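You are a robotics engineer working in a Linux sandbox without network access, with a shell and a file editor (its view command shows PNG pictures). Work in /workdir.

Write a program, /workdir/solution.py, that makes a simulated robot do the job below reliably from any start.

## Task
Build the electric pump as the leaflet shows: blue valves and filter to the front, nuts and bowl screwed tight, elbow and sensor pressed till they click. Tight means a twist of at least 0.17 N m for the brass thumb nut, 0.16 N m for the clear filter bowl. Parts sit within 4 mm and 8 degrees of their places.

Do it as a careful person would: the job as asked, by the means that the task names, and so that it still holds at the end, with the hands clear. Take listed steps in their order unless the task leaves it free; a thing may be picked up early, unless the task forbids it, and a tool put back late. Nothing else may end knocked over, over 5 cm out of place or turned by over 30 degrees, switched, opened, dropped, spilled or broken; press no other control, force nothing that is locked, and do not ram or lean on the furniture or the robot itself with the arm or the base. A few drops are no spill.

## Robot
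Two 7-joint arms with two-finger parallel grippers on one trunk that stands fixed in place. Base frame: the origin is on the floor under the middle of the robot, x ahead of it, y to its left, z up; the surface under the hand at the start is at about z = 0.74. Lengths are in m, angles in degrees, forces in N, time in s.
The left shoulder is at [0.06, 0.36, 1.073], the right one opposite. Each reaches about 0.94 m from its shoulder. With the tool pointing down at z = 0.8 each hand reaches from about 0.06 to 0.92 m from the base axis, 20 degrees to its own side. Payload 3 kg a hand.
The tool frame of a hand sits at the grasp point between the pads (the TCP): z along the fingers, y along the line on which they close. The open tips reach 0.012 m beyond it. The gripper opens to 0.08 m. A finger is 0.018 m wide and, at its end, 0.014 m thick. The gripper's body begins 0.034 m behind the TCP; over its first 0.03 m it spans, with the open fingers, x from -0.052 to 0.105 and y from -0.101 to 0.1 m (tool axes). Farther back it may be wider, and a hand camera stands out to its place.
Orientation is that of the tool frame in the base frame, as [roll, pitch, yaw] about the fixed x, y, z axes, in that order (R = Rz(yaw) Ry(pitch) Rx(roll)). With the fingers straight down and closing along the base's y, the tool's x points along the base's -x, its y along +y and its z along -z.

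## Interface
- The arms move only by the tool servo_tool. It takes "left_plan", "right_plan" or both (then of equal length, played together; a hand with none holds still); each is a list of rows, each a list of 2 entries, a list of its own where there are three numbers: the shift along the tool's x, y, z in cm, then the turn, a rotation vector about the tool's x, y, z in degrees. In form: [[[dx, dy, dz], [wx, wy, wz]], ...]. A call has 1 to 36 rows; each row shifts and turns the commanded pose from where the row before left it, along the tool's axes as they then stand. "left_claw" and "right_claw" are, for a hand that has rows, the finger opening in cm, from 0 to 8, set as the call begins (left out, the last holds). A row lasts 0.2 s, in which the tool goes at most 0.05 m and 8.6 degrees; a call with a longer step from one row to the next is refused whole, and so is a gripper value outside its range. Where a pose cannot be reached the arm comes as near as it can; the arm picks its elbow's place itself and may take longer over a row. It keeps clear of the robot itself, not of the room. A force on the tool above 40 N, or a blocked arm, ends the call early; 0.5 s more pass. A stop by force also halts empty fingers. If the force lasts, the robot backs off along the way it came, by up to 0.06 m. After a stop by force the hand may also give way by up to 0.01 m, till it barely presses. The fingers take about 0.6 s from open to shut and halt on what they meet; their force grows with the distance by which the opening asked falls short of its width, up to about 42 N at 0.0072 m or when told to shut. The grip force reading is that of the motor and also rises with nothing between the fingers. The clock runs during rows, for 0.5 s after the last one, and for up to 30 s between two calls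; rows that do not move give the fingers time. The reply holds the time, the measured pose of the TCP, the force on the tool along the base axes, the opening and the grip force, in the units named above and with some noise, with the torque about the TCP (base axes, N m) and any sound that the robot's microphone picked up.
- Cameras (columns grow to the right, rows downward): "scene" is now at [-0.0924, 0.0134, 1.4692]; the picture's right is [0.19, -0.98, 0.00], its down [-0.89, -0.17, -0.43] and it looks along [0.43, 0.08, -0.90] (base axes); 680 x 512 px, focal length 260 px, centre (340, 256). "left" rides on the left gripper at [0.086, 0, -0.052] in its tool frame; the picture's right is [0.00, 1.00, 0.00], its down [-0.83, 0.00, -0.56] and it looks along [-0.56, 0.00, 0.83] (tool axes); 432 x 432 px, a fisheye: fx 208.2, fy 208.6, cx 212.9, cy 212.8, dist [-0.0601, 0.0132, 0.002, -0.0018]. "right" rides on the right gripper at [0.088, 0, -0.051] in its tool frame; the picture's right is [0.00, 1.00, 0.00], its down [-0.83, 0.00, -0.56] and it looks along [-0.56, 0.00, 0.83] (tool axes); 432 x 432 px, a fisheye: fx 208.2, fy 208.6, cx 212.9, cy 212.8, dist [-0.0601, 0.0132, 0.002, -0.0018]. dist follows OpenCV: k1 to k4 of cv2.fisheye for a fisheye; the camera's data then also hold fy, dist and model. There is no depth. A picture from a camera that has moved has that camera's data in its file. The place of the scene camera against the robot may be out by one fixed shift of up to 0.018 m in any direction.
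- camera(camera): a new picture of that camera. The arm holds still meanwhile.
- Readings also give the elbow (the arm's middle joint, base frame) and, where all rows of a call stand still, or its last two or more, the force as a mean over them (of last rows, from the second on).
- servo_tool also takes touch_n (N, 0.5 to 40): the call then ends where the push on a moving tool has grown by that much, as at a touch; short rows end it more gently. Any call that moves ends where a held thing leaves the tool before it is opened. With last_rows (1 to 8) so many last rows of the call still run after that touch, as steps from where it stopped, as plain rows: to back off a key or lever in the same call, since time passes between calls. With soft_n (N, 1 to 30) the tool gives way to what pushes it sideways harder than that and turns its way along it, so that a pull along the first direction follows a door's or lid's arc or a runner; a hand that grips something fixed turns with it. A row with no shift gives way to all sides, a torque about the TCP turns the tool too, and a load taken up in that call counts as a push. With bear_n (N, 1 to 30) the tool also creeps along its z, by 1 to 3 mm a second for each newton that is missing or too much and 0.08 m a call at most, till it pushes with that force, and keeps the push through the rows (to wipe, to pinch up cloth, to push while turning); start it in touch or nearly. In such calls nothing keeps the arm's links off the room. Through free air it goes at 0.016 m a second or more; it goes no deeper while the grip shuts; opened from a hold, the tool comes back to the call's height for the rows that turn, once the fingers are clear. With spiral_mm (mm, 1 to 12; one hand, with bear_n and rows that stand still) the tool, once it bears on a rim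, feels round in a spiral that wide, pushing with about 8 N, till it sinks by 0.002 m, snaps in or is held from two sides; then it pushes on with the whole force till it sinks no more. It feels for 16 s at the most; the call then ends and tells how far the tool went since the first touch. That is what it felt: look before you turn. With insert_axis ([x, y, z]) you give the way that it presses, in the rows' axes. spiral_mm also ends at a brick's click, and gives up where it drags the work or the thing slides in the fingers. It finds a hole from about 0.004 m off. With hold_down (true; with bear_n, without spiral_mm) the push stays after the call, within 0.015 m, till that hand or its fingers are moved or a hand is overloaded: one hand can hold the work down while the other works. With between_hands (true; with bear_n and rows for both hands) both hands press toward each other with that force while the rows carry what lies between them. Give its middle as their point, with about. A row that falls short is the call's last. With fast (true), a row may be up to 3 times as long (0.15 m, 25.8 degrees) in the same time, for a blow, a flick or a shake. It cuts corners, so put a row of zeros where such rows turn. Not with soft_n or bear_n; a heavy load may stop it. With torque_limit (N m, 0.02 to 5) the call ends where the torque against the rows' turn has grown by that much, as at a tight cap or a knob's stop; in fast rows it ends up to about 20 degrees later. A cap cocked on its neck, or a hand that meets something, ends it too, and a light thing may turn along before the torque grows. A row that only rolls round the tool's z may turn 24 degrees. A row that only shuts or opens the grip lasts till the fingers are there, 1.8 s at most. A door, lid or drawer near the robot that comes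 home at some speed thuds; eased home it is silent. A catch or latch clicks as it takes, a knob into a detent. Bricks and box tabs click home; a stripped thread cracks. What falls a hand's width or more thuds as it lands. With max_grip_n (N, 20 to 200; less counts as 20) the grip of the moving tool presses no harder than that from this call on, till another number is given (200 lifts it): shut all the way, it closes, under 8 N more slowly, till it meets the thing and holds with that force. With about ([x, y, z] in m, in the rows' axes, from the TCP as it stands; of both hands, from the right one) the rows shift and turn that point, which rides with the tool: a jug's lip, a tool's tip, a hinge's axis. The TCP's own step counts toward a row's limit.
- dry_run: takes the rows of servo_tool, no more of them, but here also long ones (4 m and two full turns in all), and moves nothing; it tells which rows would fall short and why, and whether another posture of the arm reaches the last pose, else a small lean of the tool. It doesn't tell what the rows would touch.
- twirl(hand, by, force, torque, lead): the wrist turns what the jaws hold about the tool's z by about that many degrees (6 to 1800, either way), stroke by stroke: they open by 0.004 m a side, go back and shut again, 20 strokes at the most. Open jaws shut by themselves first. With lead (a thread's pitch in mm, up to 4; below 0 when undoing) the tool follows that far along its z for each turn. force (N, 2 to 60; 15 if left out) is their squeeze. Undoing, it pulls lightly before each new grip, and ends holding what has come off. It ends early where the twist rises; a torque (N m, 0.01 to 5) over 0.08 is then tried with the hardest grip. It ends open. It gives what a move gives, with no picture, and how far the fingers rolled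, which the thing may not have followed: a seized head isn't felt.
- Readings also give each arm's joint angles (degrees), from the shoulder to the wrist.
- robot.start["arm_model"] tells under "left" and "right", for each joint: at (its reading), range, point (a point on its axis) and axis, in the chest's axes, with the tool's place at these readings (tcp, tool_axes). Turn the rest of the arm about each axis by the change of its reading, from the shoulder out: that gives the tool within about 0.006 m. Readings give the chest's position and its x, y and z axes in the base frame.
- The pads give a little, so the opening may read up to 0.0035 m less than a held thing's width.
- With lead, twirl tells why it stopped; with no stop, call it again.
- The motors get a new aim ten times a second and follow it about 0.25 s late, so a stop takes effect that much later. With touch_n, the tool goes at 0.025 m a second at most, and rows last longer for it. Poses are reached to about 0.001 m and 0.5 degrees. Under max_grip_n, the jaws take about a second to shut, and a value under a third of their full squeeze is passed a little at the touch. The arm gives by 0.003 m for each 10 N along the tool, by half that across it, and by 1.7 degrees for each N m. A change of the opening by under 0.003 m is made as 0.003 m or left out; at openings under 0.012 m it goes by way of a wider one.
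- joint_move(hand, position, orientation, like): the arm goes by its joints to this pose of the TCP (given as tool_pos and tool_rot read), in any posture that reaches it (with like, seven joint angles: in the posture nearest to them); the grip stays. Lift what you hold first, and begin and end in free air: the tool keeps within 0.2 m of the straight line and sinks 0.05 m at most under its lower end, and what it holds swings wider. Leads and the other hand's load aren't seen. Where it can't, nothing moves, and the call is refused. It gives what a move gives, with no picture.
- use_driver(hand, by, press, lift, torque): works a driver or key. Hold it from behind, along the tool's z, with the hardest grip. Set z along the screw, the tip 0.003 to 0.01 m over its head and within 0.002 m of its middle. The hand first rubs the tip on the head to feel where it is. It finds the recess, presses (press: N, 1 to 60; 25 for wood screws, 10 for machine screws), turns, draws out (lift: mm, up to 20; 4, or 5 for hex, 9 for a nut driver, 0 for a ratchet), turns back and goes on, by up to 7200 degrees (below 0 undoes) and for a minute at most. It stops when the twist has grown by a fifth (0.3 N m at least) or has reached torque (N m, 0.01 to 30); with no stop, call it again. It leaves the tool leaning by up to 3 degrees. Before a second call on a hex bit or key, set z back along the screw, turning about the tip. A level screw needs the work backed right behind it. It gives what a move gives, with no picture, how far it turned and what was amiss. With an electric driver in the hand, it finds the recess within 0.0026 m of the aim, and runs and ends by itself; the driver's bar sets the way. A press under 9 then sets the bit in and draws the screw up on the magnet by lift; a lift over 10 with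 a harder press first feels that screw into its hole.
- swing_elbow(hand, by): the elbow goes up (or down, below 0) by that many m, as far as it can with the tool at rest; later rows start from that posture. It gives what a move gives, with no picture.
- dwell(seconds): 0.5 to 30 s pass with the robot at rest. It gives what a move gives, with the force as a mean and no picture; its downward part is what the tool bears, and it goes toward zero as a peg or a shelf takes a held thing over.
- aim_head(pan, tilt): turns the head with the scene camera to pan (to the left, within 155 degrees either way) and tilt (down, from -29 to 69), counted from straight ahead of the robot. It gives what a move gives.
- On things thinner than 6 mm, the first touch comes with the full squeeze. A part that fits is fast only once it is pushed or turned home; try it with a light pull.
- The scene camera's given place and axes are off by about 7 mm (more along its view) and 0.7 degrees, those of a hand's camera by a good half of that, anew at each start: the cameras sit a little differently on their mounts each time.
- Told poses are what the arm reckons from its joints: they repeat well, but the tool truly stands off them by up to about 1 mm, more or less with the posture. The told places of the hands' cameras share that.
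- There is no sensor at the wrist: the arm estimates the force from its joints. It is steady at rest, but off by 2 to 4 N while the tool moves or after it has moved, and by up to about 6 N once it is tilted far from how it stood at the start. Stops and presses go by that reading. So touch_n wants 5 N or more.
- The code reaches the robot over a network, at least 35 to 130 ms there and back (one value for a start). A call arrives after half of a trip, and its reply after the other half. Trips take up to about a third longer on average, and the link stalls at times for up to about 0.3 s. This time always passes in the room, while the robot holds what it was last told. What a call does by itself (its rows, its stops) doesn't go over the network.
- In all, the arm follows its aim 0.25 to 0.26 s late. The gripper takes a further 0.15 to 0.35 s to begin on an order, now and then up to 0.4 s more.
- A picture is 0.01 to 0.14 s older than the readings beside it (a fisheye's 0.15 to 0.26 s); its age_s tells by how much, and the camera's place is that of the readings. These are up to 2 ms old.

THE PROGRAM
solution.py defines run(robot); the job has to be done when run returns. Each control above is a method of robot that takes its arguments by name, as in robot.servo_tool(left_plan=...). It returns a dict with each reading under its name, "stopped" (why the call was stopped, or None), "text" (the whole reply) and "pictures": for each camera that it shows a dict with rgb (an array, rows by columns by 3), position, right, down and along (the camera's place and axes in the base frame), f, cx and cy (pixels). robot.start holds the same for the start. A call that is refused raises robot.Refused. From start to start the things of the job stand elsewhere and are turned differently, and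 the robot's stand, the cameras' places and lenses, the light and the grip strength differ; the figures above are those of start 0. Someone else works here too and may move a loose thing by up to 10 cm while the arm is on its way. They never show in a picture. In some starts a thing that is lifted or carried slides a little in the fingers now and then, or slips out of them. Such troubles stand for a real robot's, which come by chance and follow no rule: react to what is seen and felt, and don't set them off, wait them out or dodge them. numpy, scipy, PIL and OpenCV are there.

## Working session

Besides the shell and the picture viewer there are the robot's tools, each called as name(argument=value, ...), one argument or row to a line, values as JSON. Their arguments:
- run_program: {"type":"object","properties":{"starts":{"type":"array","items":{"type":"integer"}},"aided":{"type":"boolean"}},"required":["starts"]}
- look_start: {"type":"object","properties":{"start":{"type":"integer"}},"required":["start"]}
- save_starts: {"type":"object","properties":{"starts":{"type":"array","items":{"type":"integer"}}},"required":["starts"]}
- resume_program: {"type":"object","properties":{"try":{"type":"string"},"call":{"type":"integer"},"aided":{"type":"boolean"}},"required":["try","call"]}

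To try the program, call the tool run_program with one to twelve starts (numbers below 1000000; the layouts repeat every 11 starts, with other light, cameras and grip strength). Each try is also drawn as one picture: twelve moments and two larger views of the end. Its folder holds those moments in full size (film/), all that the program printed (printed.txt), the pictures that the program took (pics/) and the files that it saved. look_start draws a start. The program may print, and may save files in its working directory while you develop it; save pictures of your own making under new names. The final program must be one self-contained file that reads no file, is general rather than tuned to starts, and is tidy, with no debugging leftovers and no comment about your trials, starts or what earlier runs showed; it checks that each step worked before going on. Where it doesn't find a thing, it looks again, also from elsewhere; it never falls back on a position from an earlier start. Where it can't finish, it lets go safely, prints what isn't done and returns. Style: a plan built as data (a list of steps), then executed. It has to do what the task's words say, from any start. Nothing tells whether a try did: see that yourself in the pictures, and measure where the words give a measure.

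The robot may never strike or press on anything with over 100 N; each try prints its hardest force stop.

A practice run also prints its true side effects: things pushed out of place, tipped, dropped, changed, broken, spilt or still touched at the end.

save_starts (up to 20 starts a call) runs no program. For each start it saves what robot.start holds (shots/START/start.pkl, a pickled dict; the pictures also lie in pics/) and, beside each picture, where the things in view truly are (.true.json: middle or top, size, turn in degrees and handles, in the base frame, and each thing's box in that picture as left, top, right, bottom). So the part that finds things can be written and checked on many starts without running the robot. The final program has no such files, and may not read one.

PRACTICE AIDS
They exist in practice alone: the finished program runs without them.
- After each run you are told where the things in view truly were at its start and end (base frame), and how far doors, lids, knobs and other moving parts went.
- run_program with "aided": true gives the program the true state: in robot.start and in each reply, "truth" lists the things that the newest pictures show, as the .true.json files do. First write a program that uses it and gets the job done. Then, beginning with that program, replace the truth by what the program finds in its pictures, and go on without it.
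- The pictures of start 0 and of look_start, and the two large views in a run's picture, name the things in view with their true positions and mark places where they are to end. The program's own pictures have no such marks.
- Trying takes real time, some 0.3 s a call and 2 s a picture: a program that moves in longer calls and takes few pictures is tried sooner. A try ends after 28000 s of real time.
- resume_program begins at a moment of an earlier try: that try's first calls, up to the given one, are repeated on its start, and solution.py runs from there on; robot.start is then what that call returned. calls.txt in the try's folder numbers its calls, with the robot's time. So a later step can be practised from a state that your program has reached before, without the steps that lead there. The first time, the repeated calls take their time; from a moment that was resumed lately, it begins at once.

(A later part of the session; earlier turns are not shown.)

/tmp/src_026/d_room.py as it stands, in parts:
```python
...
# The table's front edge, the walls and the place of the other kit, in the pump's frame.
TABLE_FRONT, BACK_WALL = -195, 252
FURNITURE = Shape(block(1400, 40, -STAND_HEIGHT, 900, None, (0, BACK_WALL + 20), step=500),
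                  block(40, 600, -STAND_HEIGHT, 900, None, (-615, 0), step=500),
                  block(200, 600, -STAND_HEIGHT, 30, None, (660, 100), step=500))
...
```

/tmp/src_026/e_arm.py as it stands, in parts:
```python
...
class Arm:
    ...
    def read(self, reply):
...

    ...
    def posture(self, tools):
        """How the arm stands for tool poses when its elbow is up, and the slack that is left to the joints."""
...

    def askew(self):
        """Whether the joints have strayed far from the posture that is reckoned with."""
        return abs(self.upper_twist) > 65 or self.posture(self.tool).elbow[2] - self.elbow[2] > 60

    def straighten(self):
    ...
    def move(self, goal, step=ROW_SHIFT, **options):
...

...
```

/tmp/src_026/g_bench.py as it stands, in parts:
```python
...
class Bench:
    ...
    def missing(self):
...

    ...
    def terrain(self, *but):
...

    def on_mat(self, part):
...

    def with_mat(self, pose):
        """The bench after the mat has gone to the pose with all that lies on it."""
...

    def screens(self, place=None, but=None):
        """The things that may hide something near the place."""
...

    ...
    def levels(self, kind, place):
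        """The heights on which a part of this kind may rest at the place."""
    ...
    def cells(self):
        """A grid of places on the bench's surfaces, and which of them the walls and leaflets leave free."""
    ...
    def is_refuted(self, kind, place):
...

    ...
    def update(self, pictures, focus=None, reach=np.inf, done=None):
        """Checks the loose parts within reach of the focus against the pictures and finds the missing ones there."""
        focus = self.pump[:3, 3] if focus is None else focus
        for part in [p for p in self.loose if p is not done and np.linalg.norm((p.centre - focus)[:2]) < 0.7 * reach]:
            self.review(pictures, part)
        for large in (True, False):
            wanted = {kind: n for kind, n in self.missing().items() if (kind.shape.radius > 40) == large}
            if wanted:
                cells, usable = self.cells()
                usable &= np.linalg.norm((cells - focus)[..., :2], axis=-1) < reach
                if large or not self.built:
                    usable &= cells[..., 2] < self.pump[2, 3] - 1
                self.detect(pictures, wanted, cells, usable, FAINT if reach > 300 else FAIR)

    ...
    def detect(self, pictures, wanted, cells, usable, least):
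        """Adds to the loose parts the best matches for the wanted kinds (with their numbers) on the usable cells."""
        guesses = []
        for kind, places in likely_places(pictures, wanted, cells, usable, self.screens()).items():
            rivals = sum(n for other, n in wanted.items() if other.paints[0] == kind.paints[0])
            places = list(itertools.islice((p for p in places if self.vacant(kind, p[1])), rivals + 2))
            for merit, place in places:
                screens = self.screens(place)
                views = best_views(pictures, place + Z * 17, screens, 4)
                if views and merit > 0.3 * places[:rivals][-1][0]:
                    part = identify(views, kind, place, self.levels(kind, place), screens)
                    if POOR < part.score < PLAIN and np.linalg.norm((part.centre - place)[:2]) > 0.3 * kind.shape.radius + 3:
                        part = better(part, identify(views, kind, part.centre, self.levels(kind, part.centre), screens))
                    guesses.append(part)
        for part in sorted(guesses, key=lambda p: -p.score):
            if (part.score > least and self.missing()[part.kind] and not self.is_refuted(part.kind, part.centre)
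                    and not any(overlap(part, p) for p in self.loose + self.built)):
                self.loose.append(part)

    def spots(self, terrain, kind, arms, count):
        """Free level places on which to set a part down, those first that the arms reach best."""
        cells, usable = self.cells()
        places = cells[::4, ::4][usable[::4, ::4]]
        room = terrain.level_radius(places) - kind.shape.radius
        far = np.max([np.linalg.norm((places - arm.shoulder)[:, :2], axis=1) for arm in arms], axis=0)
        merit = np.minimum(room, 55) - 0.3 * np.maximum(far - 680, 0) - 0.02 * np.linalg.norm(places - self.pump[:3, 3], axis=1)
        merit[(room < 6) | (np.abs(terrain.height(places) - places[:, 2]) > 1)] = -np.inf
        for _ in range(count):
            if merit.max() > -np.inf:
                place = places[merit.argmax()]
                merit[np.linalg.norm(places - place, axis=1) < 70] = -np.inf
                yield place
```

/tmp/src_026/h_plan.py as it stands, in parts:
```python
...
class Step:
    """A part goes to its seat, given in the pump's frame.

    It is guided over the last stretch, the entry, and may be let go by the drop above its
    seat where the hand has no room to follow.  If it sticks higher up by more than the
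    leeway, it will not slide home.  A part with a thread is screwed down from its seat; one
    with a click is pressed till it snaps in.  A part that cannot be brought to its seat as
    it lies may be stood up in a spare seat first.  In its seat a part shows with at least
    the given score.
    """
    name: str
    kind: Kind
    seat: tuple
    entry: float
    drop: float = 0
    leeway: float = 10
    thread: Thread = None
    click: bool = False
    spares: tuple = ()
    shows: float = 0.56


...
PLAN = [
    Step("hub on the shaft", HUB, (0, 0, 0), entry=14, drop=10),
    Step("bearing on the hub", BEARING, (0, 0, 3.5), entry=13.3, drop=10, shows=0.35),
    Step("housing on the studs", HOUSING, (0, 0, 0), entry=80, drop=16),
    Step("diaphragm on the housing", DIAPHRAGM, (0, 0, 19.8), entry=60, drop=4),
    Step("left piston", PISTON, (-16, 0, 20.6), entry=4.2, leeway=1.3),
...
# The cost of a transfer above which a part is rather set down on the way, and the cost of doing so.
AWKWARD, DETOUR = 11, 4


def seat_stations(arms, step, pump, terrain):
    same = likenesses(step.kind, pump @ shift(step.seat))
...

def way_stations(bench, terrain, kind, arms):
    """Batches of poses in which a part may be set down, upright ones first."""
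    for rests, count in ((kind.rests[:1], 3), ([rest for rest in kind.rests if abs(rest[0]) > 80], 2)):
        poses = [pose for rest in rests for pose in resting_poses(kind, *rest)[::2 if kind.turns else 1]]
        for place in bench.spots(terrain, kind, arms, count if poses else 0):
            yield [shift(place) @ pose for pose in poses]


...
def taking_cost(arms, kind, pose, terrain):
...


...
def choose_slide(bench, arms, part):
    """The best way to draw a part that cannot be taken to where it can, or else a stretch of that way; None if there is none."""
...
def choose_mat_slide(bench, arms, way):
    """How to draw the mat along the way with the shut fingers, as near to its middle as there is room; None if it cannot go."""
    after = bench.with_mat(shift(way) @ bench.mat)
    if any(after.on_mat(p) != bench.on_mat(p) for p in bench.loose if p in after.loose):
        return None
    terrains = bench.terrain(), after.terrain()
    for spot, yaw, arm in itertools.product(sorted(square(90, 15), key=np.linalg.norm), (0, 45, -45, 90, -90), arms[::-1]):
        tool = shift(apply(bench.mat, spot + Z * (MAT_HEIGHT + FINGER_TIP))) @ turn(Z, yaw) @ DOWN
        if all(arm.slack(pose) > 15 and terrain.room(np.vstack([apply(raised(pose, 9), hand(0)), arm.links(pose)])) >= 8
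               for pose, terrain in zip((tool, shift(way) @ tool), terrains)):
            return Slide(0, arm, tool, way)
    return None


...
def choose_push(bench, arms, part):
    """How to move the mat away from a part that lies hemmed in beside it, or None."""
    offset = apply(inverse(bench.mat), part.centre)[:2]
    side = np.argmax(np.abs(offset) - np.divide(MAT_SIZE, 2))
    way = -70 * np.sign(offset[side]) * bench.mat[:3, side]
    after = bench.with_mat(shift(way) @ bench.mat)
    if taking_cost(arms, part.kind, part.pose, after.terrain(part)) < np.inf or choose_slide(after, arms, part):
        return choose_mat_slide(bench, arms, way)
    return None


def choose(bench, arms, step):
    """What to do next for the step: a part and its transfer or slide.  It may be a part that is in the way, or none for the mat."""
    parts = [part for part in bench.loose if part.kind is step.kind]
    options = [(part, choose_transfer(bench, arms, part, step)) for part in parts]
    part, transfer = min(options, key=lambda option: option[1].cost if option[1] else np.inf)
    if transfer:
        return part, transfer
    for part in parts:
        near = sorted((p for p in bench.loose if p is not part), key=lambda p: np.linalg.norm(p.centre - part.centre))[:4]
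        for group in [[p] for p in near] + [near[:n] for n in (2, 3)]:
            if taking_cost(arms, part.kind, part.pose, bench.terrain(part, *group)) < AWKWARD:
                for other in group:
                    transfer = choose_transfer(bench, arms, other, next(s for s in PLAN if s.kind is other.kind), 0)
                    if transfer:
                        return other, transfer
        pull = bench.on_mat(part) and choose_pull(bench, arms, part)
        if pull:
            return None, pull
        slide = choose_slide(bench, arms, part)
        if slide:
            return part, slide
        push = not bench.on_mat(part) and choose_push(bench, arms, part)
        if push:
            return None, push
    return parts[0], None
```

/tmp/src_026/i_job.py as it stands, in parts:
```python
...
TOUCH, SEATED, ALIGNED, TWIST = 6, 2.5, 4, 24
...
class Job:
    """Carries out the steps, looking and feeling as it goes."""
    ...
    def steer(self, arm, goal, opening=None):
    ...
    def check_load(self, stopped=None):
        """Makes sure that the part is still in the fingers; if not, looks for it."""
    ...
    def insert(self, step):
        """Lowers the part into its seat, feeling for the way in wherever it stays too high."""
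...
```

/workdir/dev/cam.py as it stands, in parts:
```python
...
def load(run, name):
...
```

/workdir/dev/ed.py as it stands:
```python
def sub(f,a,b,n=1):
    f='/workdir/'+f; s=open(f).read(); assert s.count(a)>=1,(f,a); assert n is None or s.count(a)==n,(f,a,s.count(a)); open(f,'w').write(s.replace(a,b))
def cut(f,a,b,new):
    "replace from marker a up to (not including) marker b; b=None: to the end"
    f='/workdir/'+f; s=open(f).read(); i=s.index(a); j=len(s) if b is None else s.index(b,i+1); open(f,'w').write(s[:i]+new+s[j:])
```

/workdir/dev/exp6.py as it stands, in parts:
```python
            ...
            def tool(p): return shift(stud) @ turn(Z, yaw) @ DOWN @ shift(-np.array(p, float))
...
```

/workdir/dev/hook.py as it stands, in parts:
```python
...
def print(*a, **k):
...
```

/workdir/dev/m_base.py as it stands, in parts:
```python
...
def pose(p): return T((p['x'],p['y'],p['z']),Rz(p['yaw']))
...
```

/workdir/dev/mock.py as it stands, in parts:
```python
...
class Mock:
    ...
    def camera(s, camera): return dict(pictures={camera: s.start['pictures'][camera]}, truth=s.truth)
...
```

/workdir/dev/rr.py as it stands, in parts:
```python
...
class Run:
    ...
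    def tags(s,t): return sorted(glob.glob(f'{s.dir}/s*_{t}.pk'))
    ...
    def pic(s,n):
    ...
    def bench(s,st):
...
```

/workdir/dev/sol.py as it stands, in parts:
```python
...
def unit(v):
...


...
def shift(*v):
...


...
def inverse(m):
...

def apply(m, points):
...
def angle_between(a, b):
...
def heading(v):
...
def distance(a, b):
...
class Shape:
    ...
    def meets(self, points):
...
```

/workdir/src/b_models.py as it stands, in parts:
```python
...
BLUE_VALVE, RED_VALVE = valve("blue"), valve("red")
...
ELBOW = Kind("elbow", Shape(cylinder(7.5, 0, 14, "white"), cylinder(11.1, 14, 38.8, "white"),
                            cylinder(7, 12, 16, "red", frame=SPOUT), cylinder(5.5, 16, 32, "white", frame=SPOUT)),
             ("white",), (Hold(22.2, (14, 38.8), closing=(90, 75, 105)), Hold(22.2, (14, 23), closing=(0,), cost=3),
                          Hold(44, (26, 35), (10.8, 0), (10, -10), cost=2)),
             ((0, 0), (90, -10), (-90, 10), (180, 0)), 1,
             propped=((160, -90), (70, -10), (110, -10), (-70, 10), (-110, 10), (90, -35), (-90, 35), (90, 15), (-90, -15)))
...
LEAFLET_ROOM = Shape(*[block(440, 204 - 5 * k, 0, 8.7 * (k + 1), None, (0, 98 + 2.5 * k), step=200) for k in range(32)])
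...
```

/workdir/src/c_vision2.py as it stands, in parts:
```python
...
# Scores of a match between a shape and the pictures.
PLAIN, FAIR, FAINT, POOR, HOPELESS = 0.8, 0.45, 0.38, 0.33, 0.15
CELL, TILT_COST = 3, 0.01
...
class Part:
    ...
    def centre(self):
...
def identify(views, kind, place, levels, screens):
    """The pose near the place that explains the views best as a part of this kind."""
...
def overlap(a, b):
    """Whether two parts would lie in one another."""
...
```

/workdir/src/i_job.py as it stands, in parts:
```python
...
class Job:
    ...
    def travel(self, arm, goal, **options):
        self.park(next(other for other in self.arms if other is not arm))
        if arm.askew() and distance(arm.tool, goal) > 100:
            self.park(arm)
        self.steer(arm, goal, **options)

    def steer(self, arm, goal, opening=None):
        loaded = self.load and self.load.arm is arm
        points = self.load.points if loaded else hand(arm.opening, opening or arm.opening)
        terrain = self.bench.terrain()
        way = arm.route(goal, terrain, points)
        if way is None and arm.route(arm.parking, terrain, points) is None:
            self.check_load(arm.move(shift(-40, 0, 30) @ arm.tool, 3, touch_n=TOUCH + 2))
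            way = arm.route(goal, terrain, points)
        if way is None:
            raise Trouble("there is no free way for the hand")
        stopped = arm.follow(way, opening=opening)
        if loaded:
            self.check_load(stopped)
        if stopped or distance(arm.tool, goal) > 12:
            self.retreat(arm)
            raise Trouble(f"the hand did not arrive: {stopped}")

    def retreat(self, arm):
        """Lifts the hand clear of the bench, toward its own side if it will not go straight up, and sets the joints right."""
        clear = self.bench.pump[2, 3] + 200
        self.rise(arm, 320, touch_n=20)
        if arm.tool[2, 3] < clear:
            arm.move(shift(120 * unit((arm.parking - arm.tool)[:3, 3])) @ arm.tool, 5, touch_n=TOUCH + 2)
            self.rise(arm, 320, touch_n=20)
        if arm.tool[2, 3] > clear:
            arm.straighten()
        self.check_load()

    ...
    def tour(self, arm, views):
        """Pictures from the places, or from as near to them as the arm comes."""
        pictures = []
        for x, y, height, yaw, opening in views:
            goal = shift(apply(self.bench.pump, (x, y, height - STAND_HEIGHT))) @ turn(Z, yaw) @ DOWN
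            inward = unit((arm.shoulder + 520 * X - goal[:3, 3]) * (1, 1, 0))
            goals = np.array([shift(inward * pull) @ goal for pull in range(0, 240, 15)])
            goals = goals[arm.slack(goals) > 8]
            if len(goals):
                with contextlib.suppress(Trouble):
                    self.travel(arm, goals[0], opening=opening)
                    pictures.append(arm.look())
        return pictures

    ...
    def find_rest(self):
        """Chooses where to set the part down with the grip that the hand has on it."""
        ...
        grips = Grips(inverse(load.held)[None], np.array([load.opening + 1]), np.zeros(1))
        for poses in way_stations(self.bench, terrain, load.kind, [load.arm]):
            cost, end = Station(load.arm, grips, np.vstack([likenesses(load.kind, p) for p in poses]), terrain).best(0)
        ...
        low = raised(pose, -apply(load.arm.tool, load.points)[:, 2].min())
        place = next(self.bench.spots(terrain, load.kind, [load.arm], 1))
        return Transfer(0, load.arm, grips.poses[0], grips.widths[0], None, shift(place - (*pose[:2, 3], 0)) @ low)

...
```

```bash
cd /workdir; python3 - <<'E'
import sys; sys.path.insert(0,'dev')
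from ed import sub
sub('src/g_bench.py','''            if (part.score > least and self.missing()[part.kind] and not self.is_refuted(part.kind, part.centre)
                    and not any(overlap(part, p) for p in self.loose + self.built)):
                self.loose.append(part)
''','''            if part.score > least and self.missing()[part.kind] and not self.is_refuted(part.kind, part.centre) and self.has_room(part):
                self.loose.append(part)

    def has_room(self, part):
        """Whether the part can be where it seems to be: not in a leaflet, nor in another part unless it shows well in a seat."""
        seated = part.score > SEATED_SCORE and any(kind is part.kind and distance(part.pose, self.pump @ shift(seat)) < 9
                                                   for kind, seat in self.seats)
        return not (any(LEAFLET_ROOM.meets(apply(inverse(pose), [part.centre])) for pose in self.leaflets)
                    or any(overlap(part, p) for p in self.loose + [p for p in self.built if p.kind is part.kind or not seated]))
''')
sub('src/c_vision2.py','PLAIN, FAIR, FAINT, POOR, HOPELESS = 0.8, 0.45, 0.38, 0.33, 0.15','PLAIN, GOOD, FAIR, FAINT, POOR, HOPELESS = 0.8, 0.56, 0.45, 0.38, 0.33, 0.15')
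sub('src/g_bench.py','SEATED_SCORE','GOOD')
sub('src/h_plan.py','shows: float = 0.56','shows: float = GOOD')
# spots never where the part lies now
sub('src/h_plan.py','def way_stations(bench, terrain, kind, arms):\n    """Batches of poses in which a part may be set down, upright ones first."""\n','def way_stations(bench, kind, arms):\n    """Batches of poses in which a part may be set down, upright ones first."""\n')
sub('src/h_plan.py','bench.spots(terrain, kind, arms, count if poses else 0)','bench.spots(kind, arms, count if poses else 0)')
sub('src/h_plan.py','way_stations(bench, terrain, kind, arms):\n        for pose','way_stations(bench, kind, arms):\n        for pose')
sub('src/i_job.py','way_stations(self.bench, terrain, load.kind, [load.arm])','way_stations(self.bench, load.kind, [load.arm])')
sub('src/i_job.py','self.bench.spots(terrain, load.kind, [load.arm], 1)','self.bench.spots(load.kind, [load.arm], 1)')
sub('src/g_bench.py','def spots(self, terrain, kind, arms, count):','def spots(self, kind, arms, count):')
sub('src/g_bench.py','''        cells, usable = self.cells()
        places = cells[::4, ::4]''','''        terrain, (cells, usable) = self.terrain(), self.cells()
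        places = cells[::4, ::4]''')
# neighbours only if they are what hinders
sub('src/h_plan.py','''        for group in [[p] for p in near] + [near[:n] for n in (2, 3)]:
            if taking''','''        hemmed_in = taking_cost(arms, part.kind, part.pose, bench.terrain(part)) > AWKWARD
        for group in ([[p] for p in near] + [near[:n] for n in (2, 3)]) * hemmed_in:
            if taking''')
sub('src/h_plan.py','''    if any(after.on_mat(p) != bench.on_mat(p) for p in bench.loose if p in after.loose):''',
'''    if ((np.abs(apply(inverse(bench.mat_home), after.mat[:3, 3])[:2]) > MAT_PLAY).any()
            or any(after.on_mat(p) != bench.on_mat(p) for p in bench.loose if p in after.loose)):''')
sub('src/h_plan.py','AWKWARD, DETOUR = 11, 4\n','AWKWARD, DETOUR = 11, 4\n# How far the mat may be drawn from its place for a while, to the side and to the front.\nMAT_PLAY = (80, 110)\n')
sub('src/h_plan.py','''    if taking_cost(arms, part.kind, part.pose, after.terrain(part)) < np.inf or choose_slide(after, arms, part):
        return choose_mat_slide(bench, arms, way)
    return None''','''    push = choose_mat_slide(bench, arms, way)
    if push and (taking_cost(arms, part.kind, part.pose, after.terrain(part)) < np.inf or choose_slide(after, arms, part)):
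        return push
    return None''')
# elbow
sub('src/e_arm.py','''        return abs(self.upper_twist) > 65 or self.posture(self.tool).elbow[2] - self.elbow[2] > 60
''','''        return abs(self.upper_twist) > 65 or self.droop() > 60

    def droop(self):
        return self.posture(self.tool).elbow[2] - self.elbow[2]

    def raise_elbow(self):
        if self.droop() > 30:
            with contextlib.suppress(self.robot.Refused):
                self.read(self.robot.swing_elbow(hand=self.name, by=float(self.droop()) / 1000))
''')
sub('src/i_job.py','''        self.steer(arm, goal, **options)

''','''        self.steer(arm, goal, **options)
        if apply(inverse(self.bench.pump), arm.elbow)[0] < SIDE_WALL + 190:
            arm.raise_elbow()

''')
sub('src/i_job.py','''            self.check_load(arm.move(shift(-40, 0, 30) @ arm.tool, 3, touch_n=TOUCH + 2))''','''            arm.raise_elbow()
            self.check_load(arm.move(shift(40 * arm.inward(arm.tool) + 30 * Z) @ arm.tool, 3, touch_n=TOUCH + 2))''')
sub('src/i_job.py','''        clear = self.bench.pump[2, 3] + 200
''','''        clear = self.bench.pump[2, 3] + 200
        arm.raise_elbow()
''')
sub('src/i_job.py','''            inward = unit((arm.shoulder + 520 * X - goal[:3, 3]) * (1, 1, 0))
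            goals = np.array([shift(inward * pull) @ goal for pull in range(0, 240, 15)])''','''            goals = np.array([shift(pull * arm.inward(goal)) @ goal for pull in range(0, 240, 15)])''')
sub('src/e_arm.py','''    def askew(self):''','''    def inward(self, tool):
        """The level direction from a pose to where the arm reaches with most ease."""
        return unit((self.shoulder + 520 * X - tool[:3, 3]) * (1, 1, 0))

    def askew(self):''')
sub('src/d_room.py','TABLE_FRONT, BACK_WALL = -195, 252','TABLE_FRONT, BACK_WALL, SIDE_WALL = -195, 252, -595')
sub('src/d_room.py','None, (-615, 0), step=500)','None, (SIDE_WALL - 20, 0), step=500)')
E
python3 build.py --lib; cd dev; cat > t_z2.py <<'E'
from rr import *
import mock, time
r=Run('026_start476'); r2=Run('026_start481')
b=r.bench('s0549_choose'); print([(inverse(b.pump)@l)[:3,3].round() for l in b.leaflets],[heading((inverse(b.pump)@l)[:3,0]) for l in b.leaflets])
for rr_,tag,kind,pics,c in ((r,'s0549_choose',ELBOW,[n for n in r.meta if 560<n<=567],(689,28,740)),(r,'s0549_choose',ELBOW,[n for n in r.meta if 568<n<=586],None),(r2,r2.tags('choose')[-1],RED_VALVE,[n for n in r2.meta if 240<n<=248],(430,229,884))):
    b=rr_.bench(tag); b.loose=[p for p in b.loose if p.kind is not kind]; P=[rr_.pic(n) for n in pics]; before=list(b.loose); t=time.time()
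    b.update(P,np.array(c,float),260) if c else b.update(P,np.mean([p.camera[:3,3] for p in P],axis=0),450)
    print([(p.kind.name,round(p.score,2),p.centre.round(),round(angle_between(p.pose[:3,2],Z))) for p in b.loose if p not in before],'%.0fs'%(time.time()-t))
b=r2.bench(r2.tags('choose')[-1]); P=[r2.pic(n) for n in (244,246,248)]
for kind,seat in ((RED_VALVE,(16,12,36.7)),(BLUE_VALVE,(16,-12,36.7))):
    c=apply(b.pump,seat); c[2]=883.7; scr=b.screens(c); q=identify(P,kind,c,b.levels(kind,c),scr); print('empty',kind.name,q.score,q.centre)
job=Job(mock.Mock(0)); r=Run('026_start475'); b=r.bench('s0135_choose'); b.mat_home=r.bench('s0051_choose').mat
for i in range(3):
    t=time.time(); part,m=choose(b,job.arms,PLAN[3]); print(part and part.kind.name,type(m).__name__,m and (m.arm.name,m.cost,getattr(m,'way',None)),'%.0fs'%(time.time()-t),flush=True)
    if part is None: b=b.with_mat(shift(m.way)@b.mat)
    else: break
E
export OMP_NUM_THREADS=1 OPENBLAS_NUM_THREADS=1; python3 t_z2.py
```

```text
[array([-286.,   43., -101.]), array([ 646.,   54., -101.])] [np.float64(3.599666702295112), np.float64(0.07797897568173022)]
[('elbow', np.float64(0.5), array([661.,  15., 763.]), 160)] 25s
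[('elbow', np.float64(0.49), array([662.,  15., 763.]), 160)] 41s
[('red valve', np.float64(0.59), array([432., 230., 886.]), 0)] 9s
empty red valve 0.41711296057238156 [454.09 196.05 886.35]
empty blue valve 0.4192746109611069 [429.99 194.36 887.38]Traceback (most recent call last):
  File "/workdir/dev/t_z2.py", line 14, in <module>
    t=time.time(); part,m=choose(b,job.arms,PLAN[3]); print(part and part.kind.name,type(m).__name__,m and (m.arm.name,m.cost,getattr(m,'way',None)),'%.0fs'%(time.time()-t),flush=True)
                          ~~~~~~^^^^^^^^^^^^^^^^^^^^
  File "/workdir/dev/sol.py", line 1742, in choose
    for group in ([[p] for p in near] + [near[:n] for n in (2, 3)]) * hemmed_in:
                 ~~~~~~~~~~~~~~~~~~~~~~~~~~~~~~~~~~~~~~~~~~~~~~~~~~~^~~~~~~~~~~
TypeError: can't multiply sequence by non-int of type 'numpy.bool'
```

```bash
cd /workdir; wc -l src/*; grep -n "hemmed_in" src/*.py
```

```text
   253 src/a_geometry.py
   165 src/b_models.py
   267 src/c_vision.py
   179 src/c_vision2.py
   122 src/d_room.py
   195 src/e_arm.py
   197 src/f_grasp.py
   161 src/g_bench.py
   218 src/h_plan.py
   586 src/i_job.py
  2343 total
src/h_plan.py:202:        hemmed_in = taking_cost(arms, part.kind, part.pose, bench.terrain(part)) > AWKWARD
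src/h_plan.py:203:        for group in ([[p] for p in near] + [near[:n] for n in (2, 3)]) * hemmed_in:
```

```bash
cd /workdir; cat src/h_plan.py
```

```text
# ---------------------------------------------------------------- the plan

@dataclass(frozen=True)
class Thread:
    """A screw joint: its length and pitch, and the twist with which it is tightened (N m)."""
    length: float
    pitch: float
    torque: float


@dataclass(frozen=True)
class Step:
    """A part goes to its seat, given in the pump's frame.

    It is guided over the last stretch, the entry, and may be let go by the drop above its
    seat where the hand has no room to follow.  If it sticks higher up by more than the
    leeway, it will not slide home.  A part with a thread is screwed down from its seat; one
    with a click is pressed till it snaps in.  A part that cannot be brought to its seat as
    it lies may be stood up in a spare seat first.  In its seat a part shows with at least
    the given score.
    """
    name: str
    kind: Kind
    seat: tuple
    entry: float
    drop: float = 0
    leeway: float = 10
    thread: Thread = None
    click: bool = False
    spares: tuple = ()
    shows: float = GOOD


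NUT_THREAD, BOWL_THREAD = Thread(6.8, 1, 0.25), Thread(6.6, 3.3, 0.24)
FRONT_HOLES = (-16, -12, 36.7), (16, -12, 36.7)
PLAN = [
    Step("hub on the shaft", HUB, (0, 0, 0), entry=14, drop=10),
    Step("bearing on the hub", BEARING, (0, 0, 3.5), entry=13.3, drop=10, shows=0.35),
    Step("housing on the studs", HOUSING, (0, 0, 0), entry=80, drop=16),
    Step("diaphragm on the housing", DIAPHRAGM, (0, 0, 19.8), entry=60, drop=4),
    Step("left piston", PISTON, (-16, 0, 20.6), entry=4.2, leeway=1.3),
    Step("right piston", PISTON, (16, 0, 20.6), entry=4.2, leeway=1.3),
    Step("valve plate, blue rings to the front", PLATE, (0, 0, 25), entry=55),
    Step("left red valve", RED_VALVE, (-16, 12, 36.7), entry=6.4, leeway=3.2, spares=FRONT_HOLES),
    Step("right red valve", RED_VALVE, (16, 12, 36.7), entry=6.4, leeway=3.2, spares=FRONT_HOLES),
    Step("left blue valve", BLUE_VALVE, FRONT_HOLES[0], entry=6.4, leeway=3.2),
    Step("right blue valve", BLUE_VALVE, FRONT_HOLES[1], entry=6.4, leeway=3.2),
    Step("pump head, filter socket to the front", HEAD, (0, 0, 42.8), entry=37),
    Step("left thumb nut", NUT, (-42, 0, 69.5), entry=10, thread=NUT_THREAD),
    Step("right thumb nut", NUT, (42, 0, 69.5), entry=10, thread=NUT_THREAD),
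    Step("filter in its socket", FILTER, (0, -48, 61), entry=13.5, shows=0.15),
    Step("bowl over the filter", BOWL, (0, -48, 73.7), entry=24, thread=BOWL_THREAD),
    Step("elbow in the rear port", ELBOW, (0, 41, 57.3), entry=14, click=True, shows=0.3),
    Step("sensor in the middle port", SENSOR, (0, 0, 62.8), entry=7.5, click=True, shows=0.3),
]

# The cost of a transfer above which a part is rather set down on the way, and the cost of doing so.
AWKWARD, DETOUR = 11, 4
# How far the mat may be drawn from its place for a while, to the side and to the front.
MAT_PLAY = (80, 110)


def seat_stations(arms, step, pump, terrain):
    same = likenesses(step.kind, pump @ shift(step.seat))
    drops = np.linspace(0, step.drop, 5 if step.drop else 1)
    poses, extra = np.vstack([raised(same, drop) for drop in drops]), np.repeat(0.25 * drops, len(same))
    return [Station(arm, grips_of(step.kind), poses, terrain, LEAVING_GAP, max(HOVER, step.entry + 20), extra,
                    step.thread.length if step.thread else 0) for arm in arms]


def way_stations(bench, kind, arms):
    """Batches of poses in which a part may be set down, upright ones first."""
    for rests, count in ((kind.rests[:1], 3), ([rest for rest in kind.rests if abs(rest[0]) > 80], 2)):
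        poses = [pose for rest in rests for pose in resting_poses(kind, *rest)[::2 if kind.turns else 1]]
        for place in bench.spots(kind, arms, count if poses else 0):
            yield [shift(place) @ pose for pose in poses]


def stations_at(arms, kind, pose, terrain):
    return [Station(arm, grips_of(kind), likenesses(kind, pose), terrain) for arm in arms]


def taking_cost(arms, kind, pose, terrain):
    stations = stations_at(arms, kind, pose, terrain)
    transfer = link(stations, stations)
    return transfer.cost / 2 if transfer else np.inf


def choose_transfer(bench, arms, part, step, limit=AWKWARD):
    """The best transfer of the part to its seat or, if none costs less than the limit, to a place on the way."""
    kind, terrain = part.kind, bench.terrain(part)
    sources = stations_at(arms, kind, part.pose, terrain)
    spares = [replace(step, seat=seat) for seat in step.spares
              if all(distance(p.pose, bench.pump @ shift(seat)) > 5 for p in bench.loose + bench.built)]
    goals = [(goal, seat_stations(arms, goal, bench.pump, terrain)) for goal in [step] + spares]

    def onward(stations, bound=np.inf):
        return next(filter(None, (link(stations, seats, bound, goal) for goal, seats in goals)), None)

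    best = onward(sources) if limit else None
    if best and best.cost < limit or not link(sources, sources):
        return best
    for poses in way_stations(bench, kind, arms):
        for pose in poses:
            bound = best.cost - DETOUR if best else np.inf
            stations = stations_at(arms, kind, pose, terrain)
            first = link(sources, stations, bound - 1)
            if first:
                second = onward(stations, bound - first.cost)
                first.cost += DETOUR + (second.cost if second else 40 + angle_between(pose[:3, 2], Z) / 3)
                best = first if best is None or first.cost < best.cost else best
        if best and best.cost < 40:
            break
    return best


def slid(part, way, terrain):
    """The pose in which a part comes to rest when it is drawn along the way; None if it meets a step or stays on one."""
    corners = apply(part.pose, part.kind.shape.corners)
    skin = apply(part.pose, part.kind.shape.skin[:, :3])
    under = np.array([terrain.height(skin + t * way).max() for t in np.linspace(0, 1, 15)])
    ground = terrain.height(np.vstack([skin, corners]) + way, 3)
    if np.diff(under).max() > 1 or np.ptp(ground) > 1 or ground.max() < corners[:, 2].min() - 10:
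        return None
    upward = part.pose[:3, 2] * np.sign(part.pose[2, 2])
    pose = shift(part.centre + way) @ (swing(upward, Z) if upward[2] > 0.75 else np.eye(4)) @ shift(-part.centre) @ part.pose
    return raised(pose, ground.max() - apply(pose, part.kind.shape.corners)[:, 2].min())


def choose_slide(bench, arms, part):
    """The best way to draw a part that cannot be taken to where it can, or else a stretch of that way; None if there is none."""
    terrain, ways = bench.terrain(part), []
    for length in (20, 35, 50, 70, 95, 125):
        for way in (apply(turn(Z, bearing), length * bench.pump[:3, 0]) for bearing in np.arange(0, 360, 22.5)):
            pose = slid(part, way, terrain)
            if pose is not None:
                ways.append((taking_cost(arms, part.kind, pose, terrain) + length / 50, way))
        if sum(cost < 7 for cost, _ in ways) > 1:
            break
    slides, bearings = [], {}
    for cost, way in sorted(ways, key=lambda w: w[0]):
        if cost < np.inf and len(bearings) < 3:
            bearings.setdefault(round(heading(way)), way)
    for way in bearings.values():
        stretches = [length * unit(way) for length in (16, 32) if length < np.linalg.norm(way) - 5] + [way]
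        for arm, opening in itertools.product(arms, (0, WIDEST)):
            slides += itertools.takewhile(bool, (find_slide(arm, opening, part, stretch, terrain) for stretch in stretches))
        if any(slide.cost < 2 * AWKWARD and slide.way is way for slide in slides):
            break
    return min(slides, key=lambda slide: slide.cost - np.linalg.norm(slide.way) / 4, default=None)


def choose_mat_slide(bench, arms, way):
    """How to draw the mat along the way with the shut fingers, as near to its middle as there is room; None if it cannot go."""
    after = bench.with_mat(shift(way) @ bench.mat)
    if ((np.abs(apply(inverse(bench.mat_home), after.mat[:3, 3])[:2]) > MAT_PLAY).any()
            or any(after.on_mat(p) != bench.on_mat(p) for p in bench.loose if p in after.loose)):
        return None
    terrains = bench.terrain(), after.terrain()
    for spot, yaw, arm in itertools.product(sorted(square(90, 15), key=np.linalg.norm), (0, 45, -45, 90, -90), arms[::-1]):
        tool = shift(apply(bench.mat, spot + Z * (MAT_HEIGHT + FINGER_TIP))) @ turn(Z, yaw) @ DOWN
        if all(arm.slack(pose) > 15 and terrain.room(np.vstack([apply(raised(pose, 9), hand(0)), arm.links(pose)])) >= 8
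               for pose, terrain in zip((tool, shift(way) @ tool), terrains)):
            return Slide(0, arm, tool, way)
    return None


def choose_pull(bench, arms, part):
    """How to draw the mat so much nearer that the part on it can be taken, or None."""
    for length in range(20, 90, 10):
        way = -length * bench.mat[:3, 1]
        after = bench.with_mat(shift(way) @ bench.mat)
        moved = after.loose[bench.loose.index(part)]
        if taking_cost(arms, part.kind, moved.pose, after.terrain(moved)) < 4:
            return choose_mat_slide(bench, arms, way)
    return None


def choose_push(bench, arms, part):
    """How to move the mat away from a part that lies hemmed in beside it, or None."""
    offset = apply(inverse(bench.mat), part.centre)[:2]
    side = np.argmax(np.abs(offset) - np.divide(MAT_SIZE, 2))
    way = -70 * np.sign(offset[side]) * bench.mat[:3, side]
    after = bench.with_mat(shift(way) @ bench.mat)
    push = choose_mat_slide(bench, arms, way)
    if push and (taking_cost(arms, part.kind, part.pose, after.terrain(part)) < np.inf or choose_slide(after, arms, part)):
        return push
    return None


def choose(bench, arms, step):
    """What to do next for the step: a part and its transfer or slide.  It may be a part that is in the way, or none for the mat."""
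    parts = [part for part in bench.loose if part.kind is step.kind]
    options = [(part, choose_transfer(bench, arms, part, step)) for part in parts]
    part, transfer = min(options, key=lambda option: option[1].cost if option[1] else np.inf)
    if transfer:
        return part, transfer
    for part in parts:
        near = sorted((p for p in bench.loose if p is not part), key=lambda p: np.linalg.norm(p.centre - part.centre))[:4]
        hemmed_in = taking_cost(arms, part.kind, part.pose, bench.terrain(part)) > AWKWARD
        for group in ([[p] for p in near] + [near[:n] for n in (2, 3)]) * hemmed_in:
            if taking_cost(arms, part.kind, part.pose, bench.terrain(part, *group)) < AWKWARD:
                for other in group:
                    transfer = choose_transfer(bench, arms, other, next(s for s in PLAN if s.kind is other.kind), 0)
                    if transfer:
                        return other, transfer
        pull = bench.on_mat(part) and choose_pull(bench, arms, part)
        if pull:
            return None, pull
        slide = choose_slide(bench, arms, part)
        if slide:
            return part, slide
        push = not bench.on_mat(part) and choose_push(bench, arms, part)
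        if push:
            return None, push
    return parts[0], None
```

```bash
cd /workdir; export OMP_NUM_THREADS=1 OPENBLAS_NUM_THREADS=1; python3 - <<'E'
import sys; sys.path.insert(0,'dev')
from ed import sub
sub('src/h_plan.py', """        for group in ([[p] for p in near] + [near[:n] for n in (2, 3)]) * hemmed_in:
""", """        for group in [[p] for p in near] + [near[:n] for n in (2, 3)] if hemmed_in else ():
""")
E
python3 build.py --lib; cd dev; cat t_z2.py; (time timeout 500 python3 t_z2.py) 2>&1 | tail -30
```

```text
from rr import *
import mock, time
r=Run('026_start476'); r2=Run('026_start481')
b=r.bench('s0549_choose'); print([(inverse(b.pump)@l)[:3,3].round() for l in b.leaflets],[heading((inverse(b.pump)@l)[:3,0]) for l in b.leaflets])
for rr_,tag,kind,pics,c in ((r,'s0549_choose',ELBOW,[n for n in r.meta if 560<n<=567],(689,28,740)),(r,'s0549_choose',ELBOW,[n for n in r.meta if 568<n<=586],None),(r2,r2.tags('choose')[-1],RED_VALVE,[n for n in r2.meta if 240<n<=248],(430,229,884))):
    b=rr_.bench(tag); b.loose=[p for p in b.loose if p.kind is not kind]; P=[rr_.pic(n) for n in pics]; before=list(b.loose); t=time.time()
    b.update(P,np.array(c,float),260) if c else b.update(P,np.mean([p.camera[:3,3] for p in P],axis=0),450)
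    print([(p.kind.name,round(p.score,2),p.centre.round(),round(angle_between(p.pose[:3,2],Z))) for p in b.loose if p not in before],'%.0fs'%(time.time()-t))
b=r2.bench(r2.tags('choose')[-1]); P=[r2.pic(n) for n in (244,246,248)]
for kind,seat in ((RED_VALVE,(16,12,36.7)),(BLUE_VALVE,(16,-12,36.7))):
    c=apply(b.pump,seat); c[2]=883.7; scr=b.screens(c); q=identify(P,kind,c,b.levels(kind,c),scr); print('empty',kind.name,q.score,q.centre)
job=Job(mock.Mock(0)); r=Run('026_start475'); b=r.bench('s0135_choose'); b.mat_home=r.bench('s0051_choose').mat
for i in range(3):
    t=time.time(); part,m=choose(b,job.arms,PLAN[3]); print(part and part.kind.name,type(m).__name__,m and (m.arm.name,m.cost,getattr(m,'way',None)),'%.0fs'%(time.time()-t),flush=True)
    if part is None: b=b.with_mat(shift(m.way)@b.mat)
    else: break
[array([-286.,   43., -101.]), array([ 646.,   54., -101.])] [np.float64(3.599666702295112), np.float64(0.07797897568173022)]
[('elbow', np.float64(0.5), array([661.,  15., 763.]), 160)] 22s
[('elbow', np.float64(0.49), array([662.,  15., 763.]), 160)] 35s
[('red valve', np.float64(0.59), array([432., 230., 886.]), 0)] 7s
empty red valve 0.41711296057238156 [454.09 196.05 886.35]
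empty blue valve 0.4192746109611069 [429.99 194.36 887.38]
None Slide ('right', 0, array([-19.97,  -1.18,  -0.  ])) 3s
diaphragm Transfer ('right', np.float64(18.446713793725316), None) 2s

real	1m13.393s
user	1m13.186s
sys	0m0.168s
```

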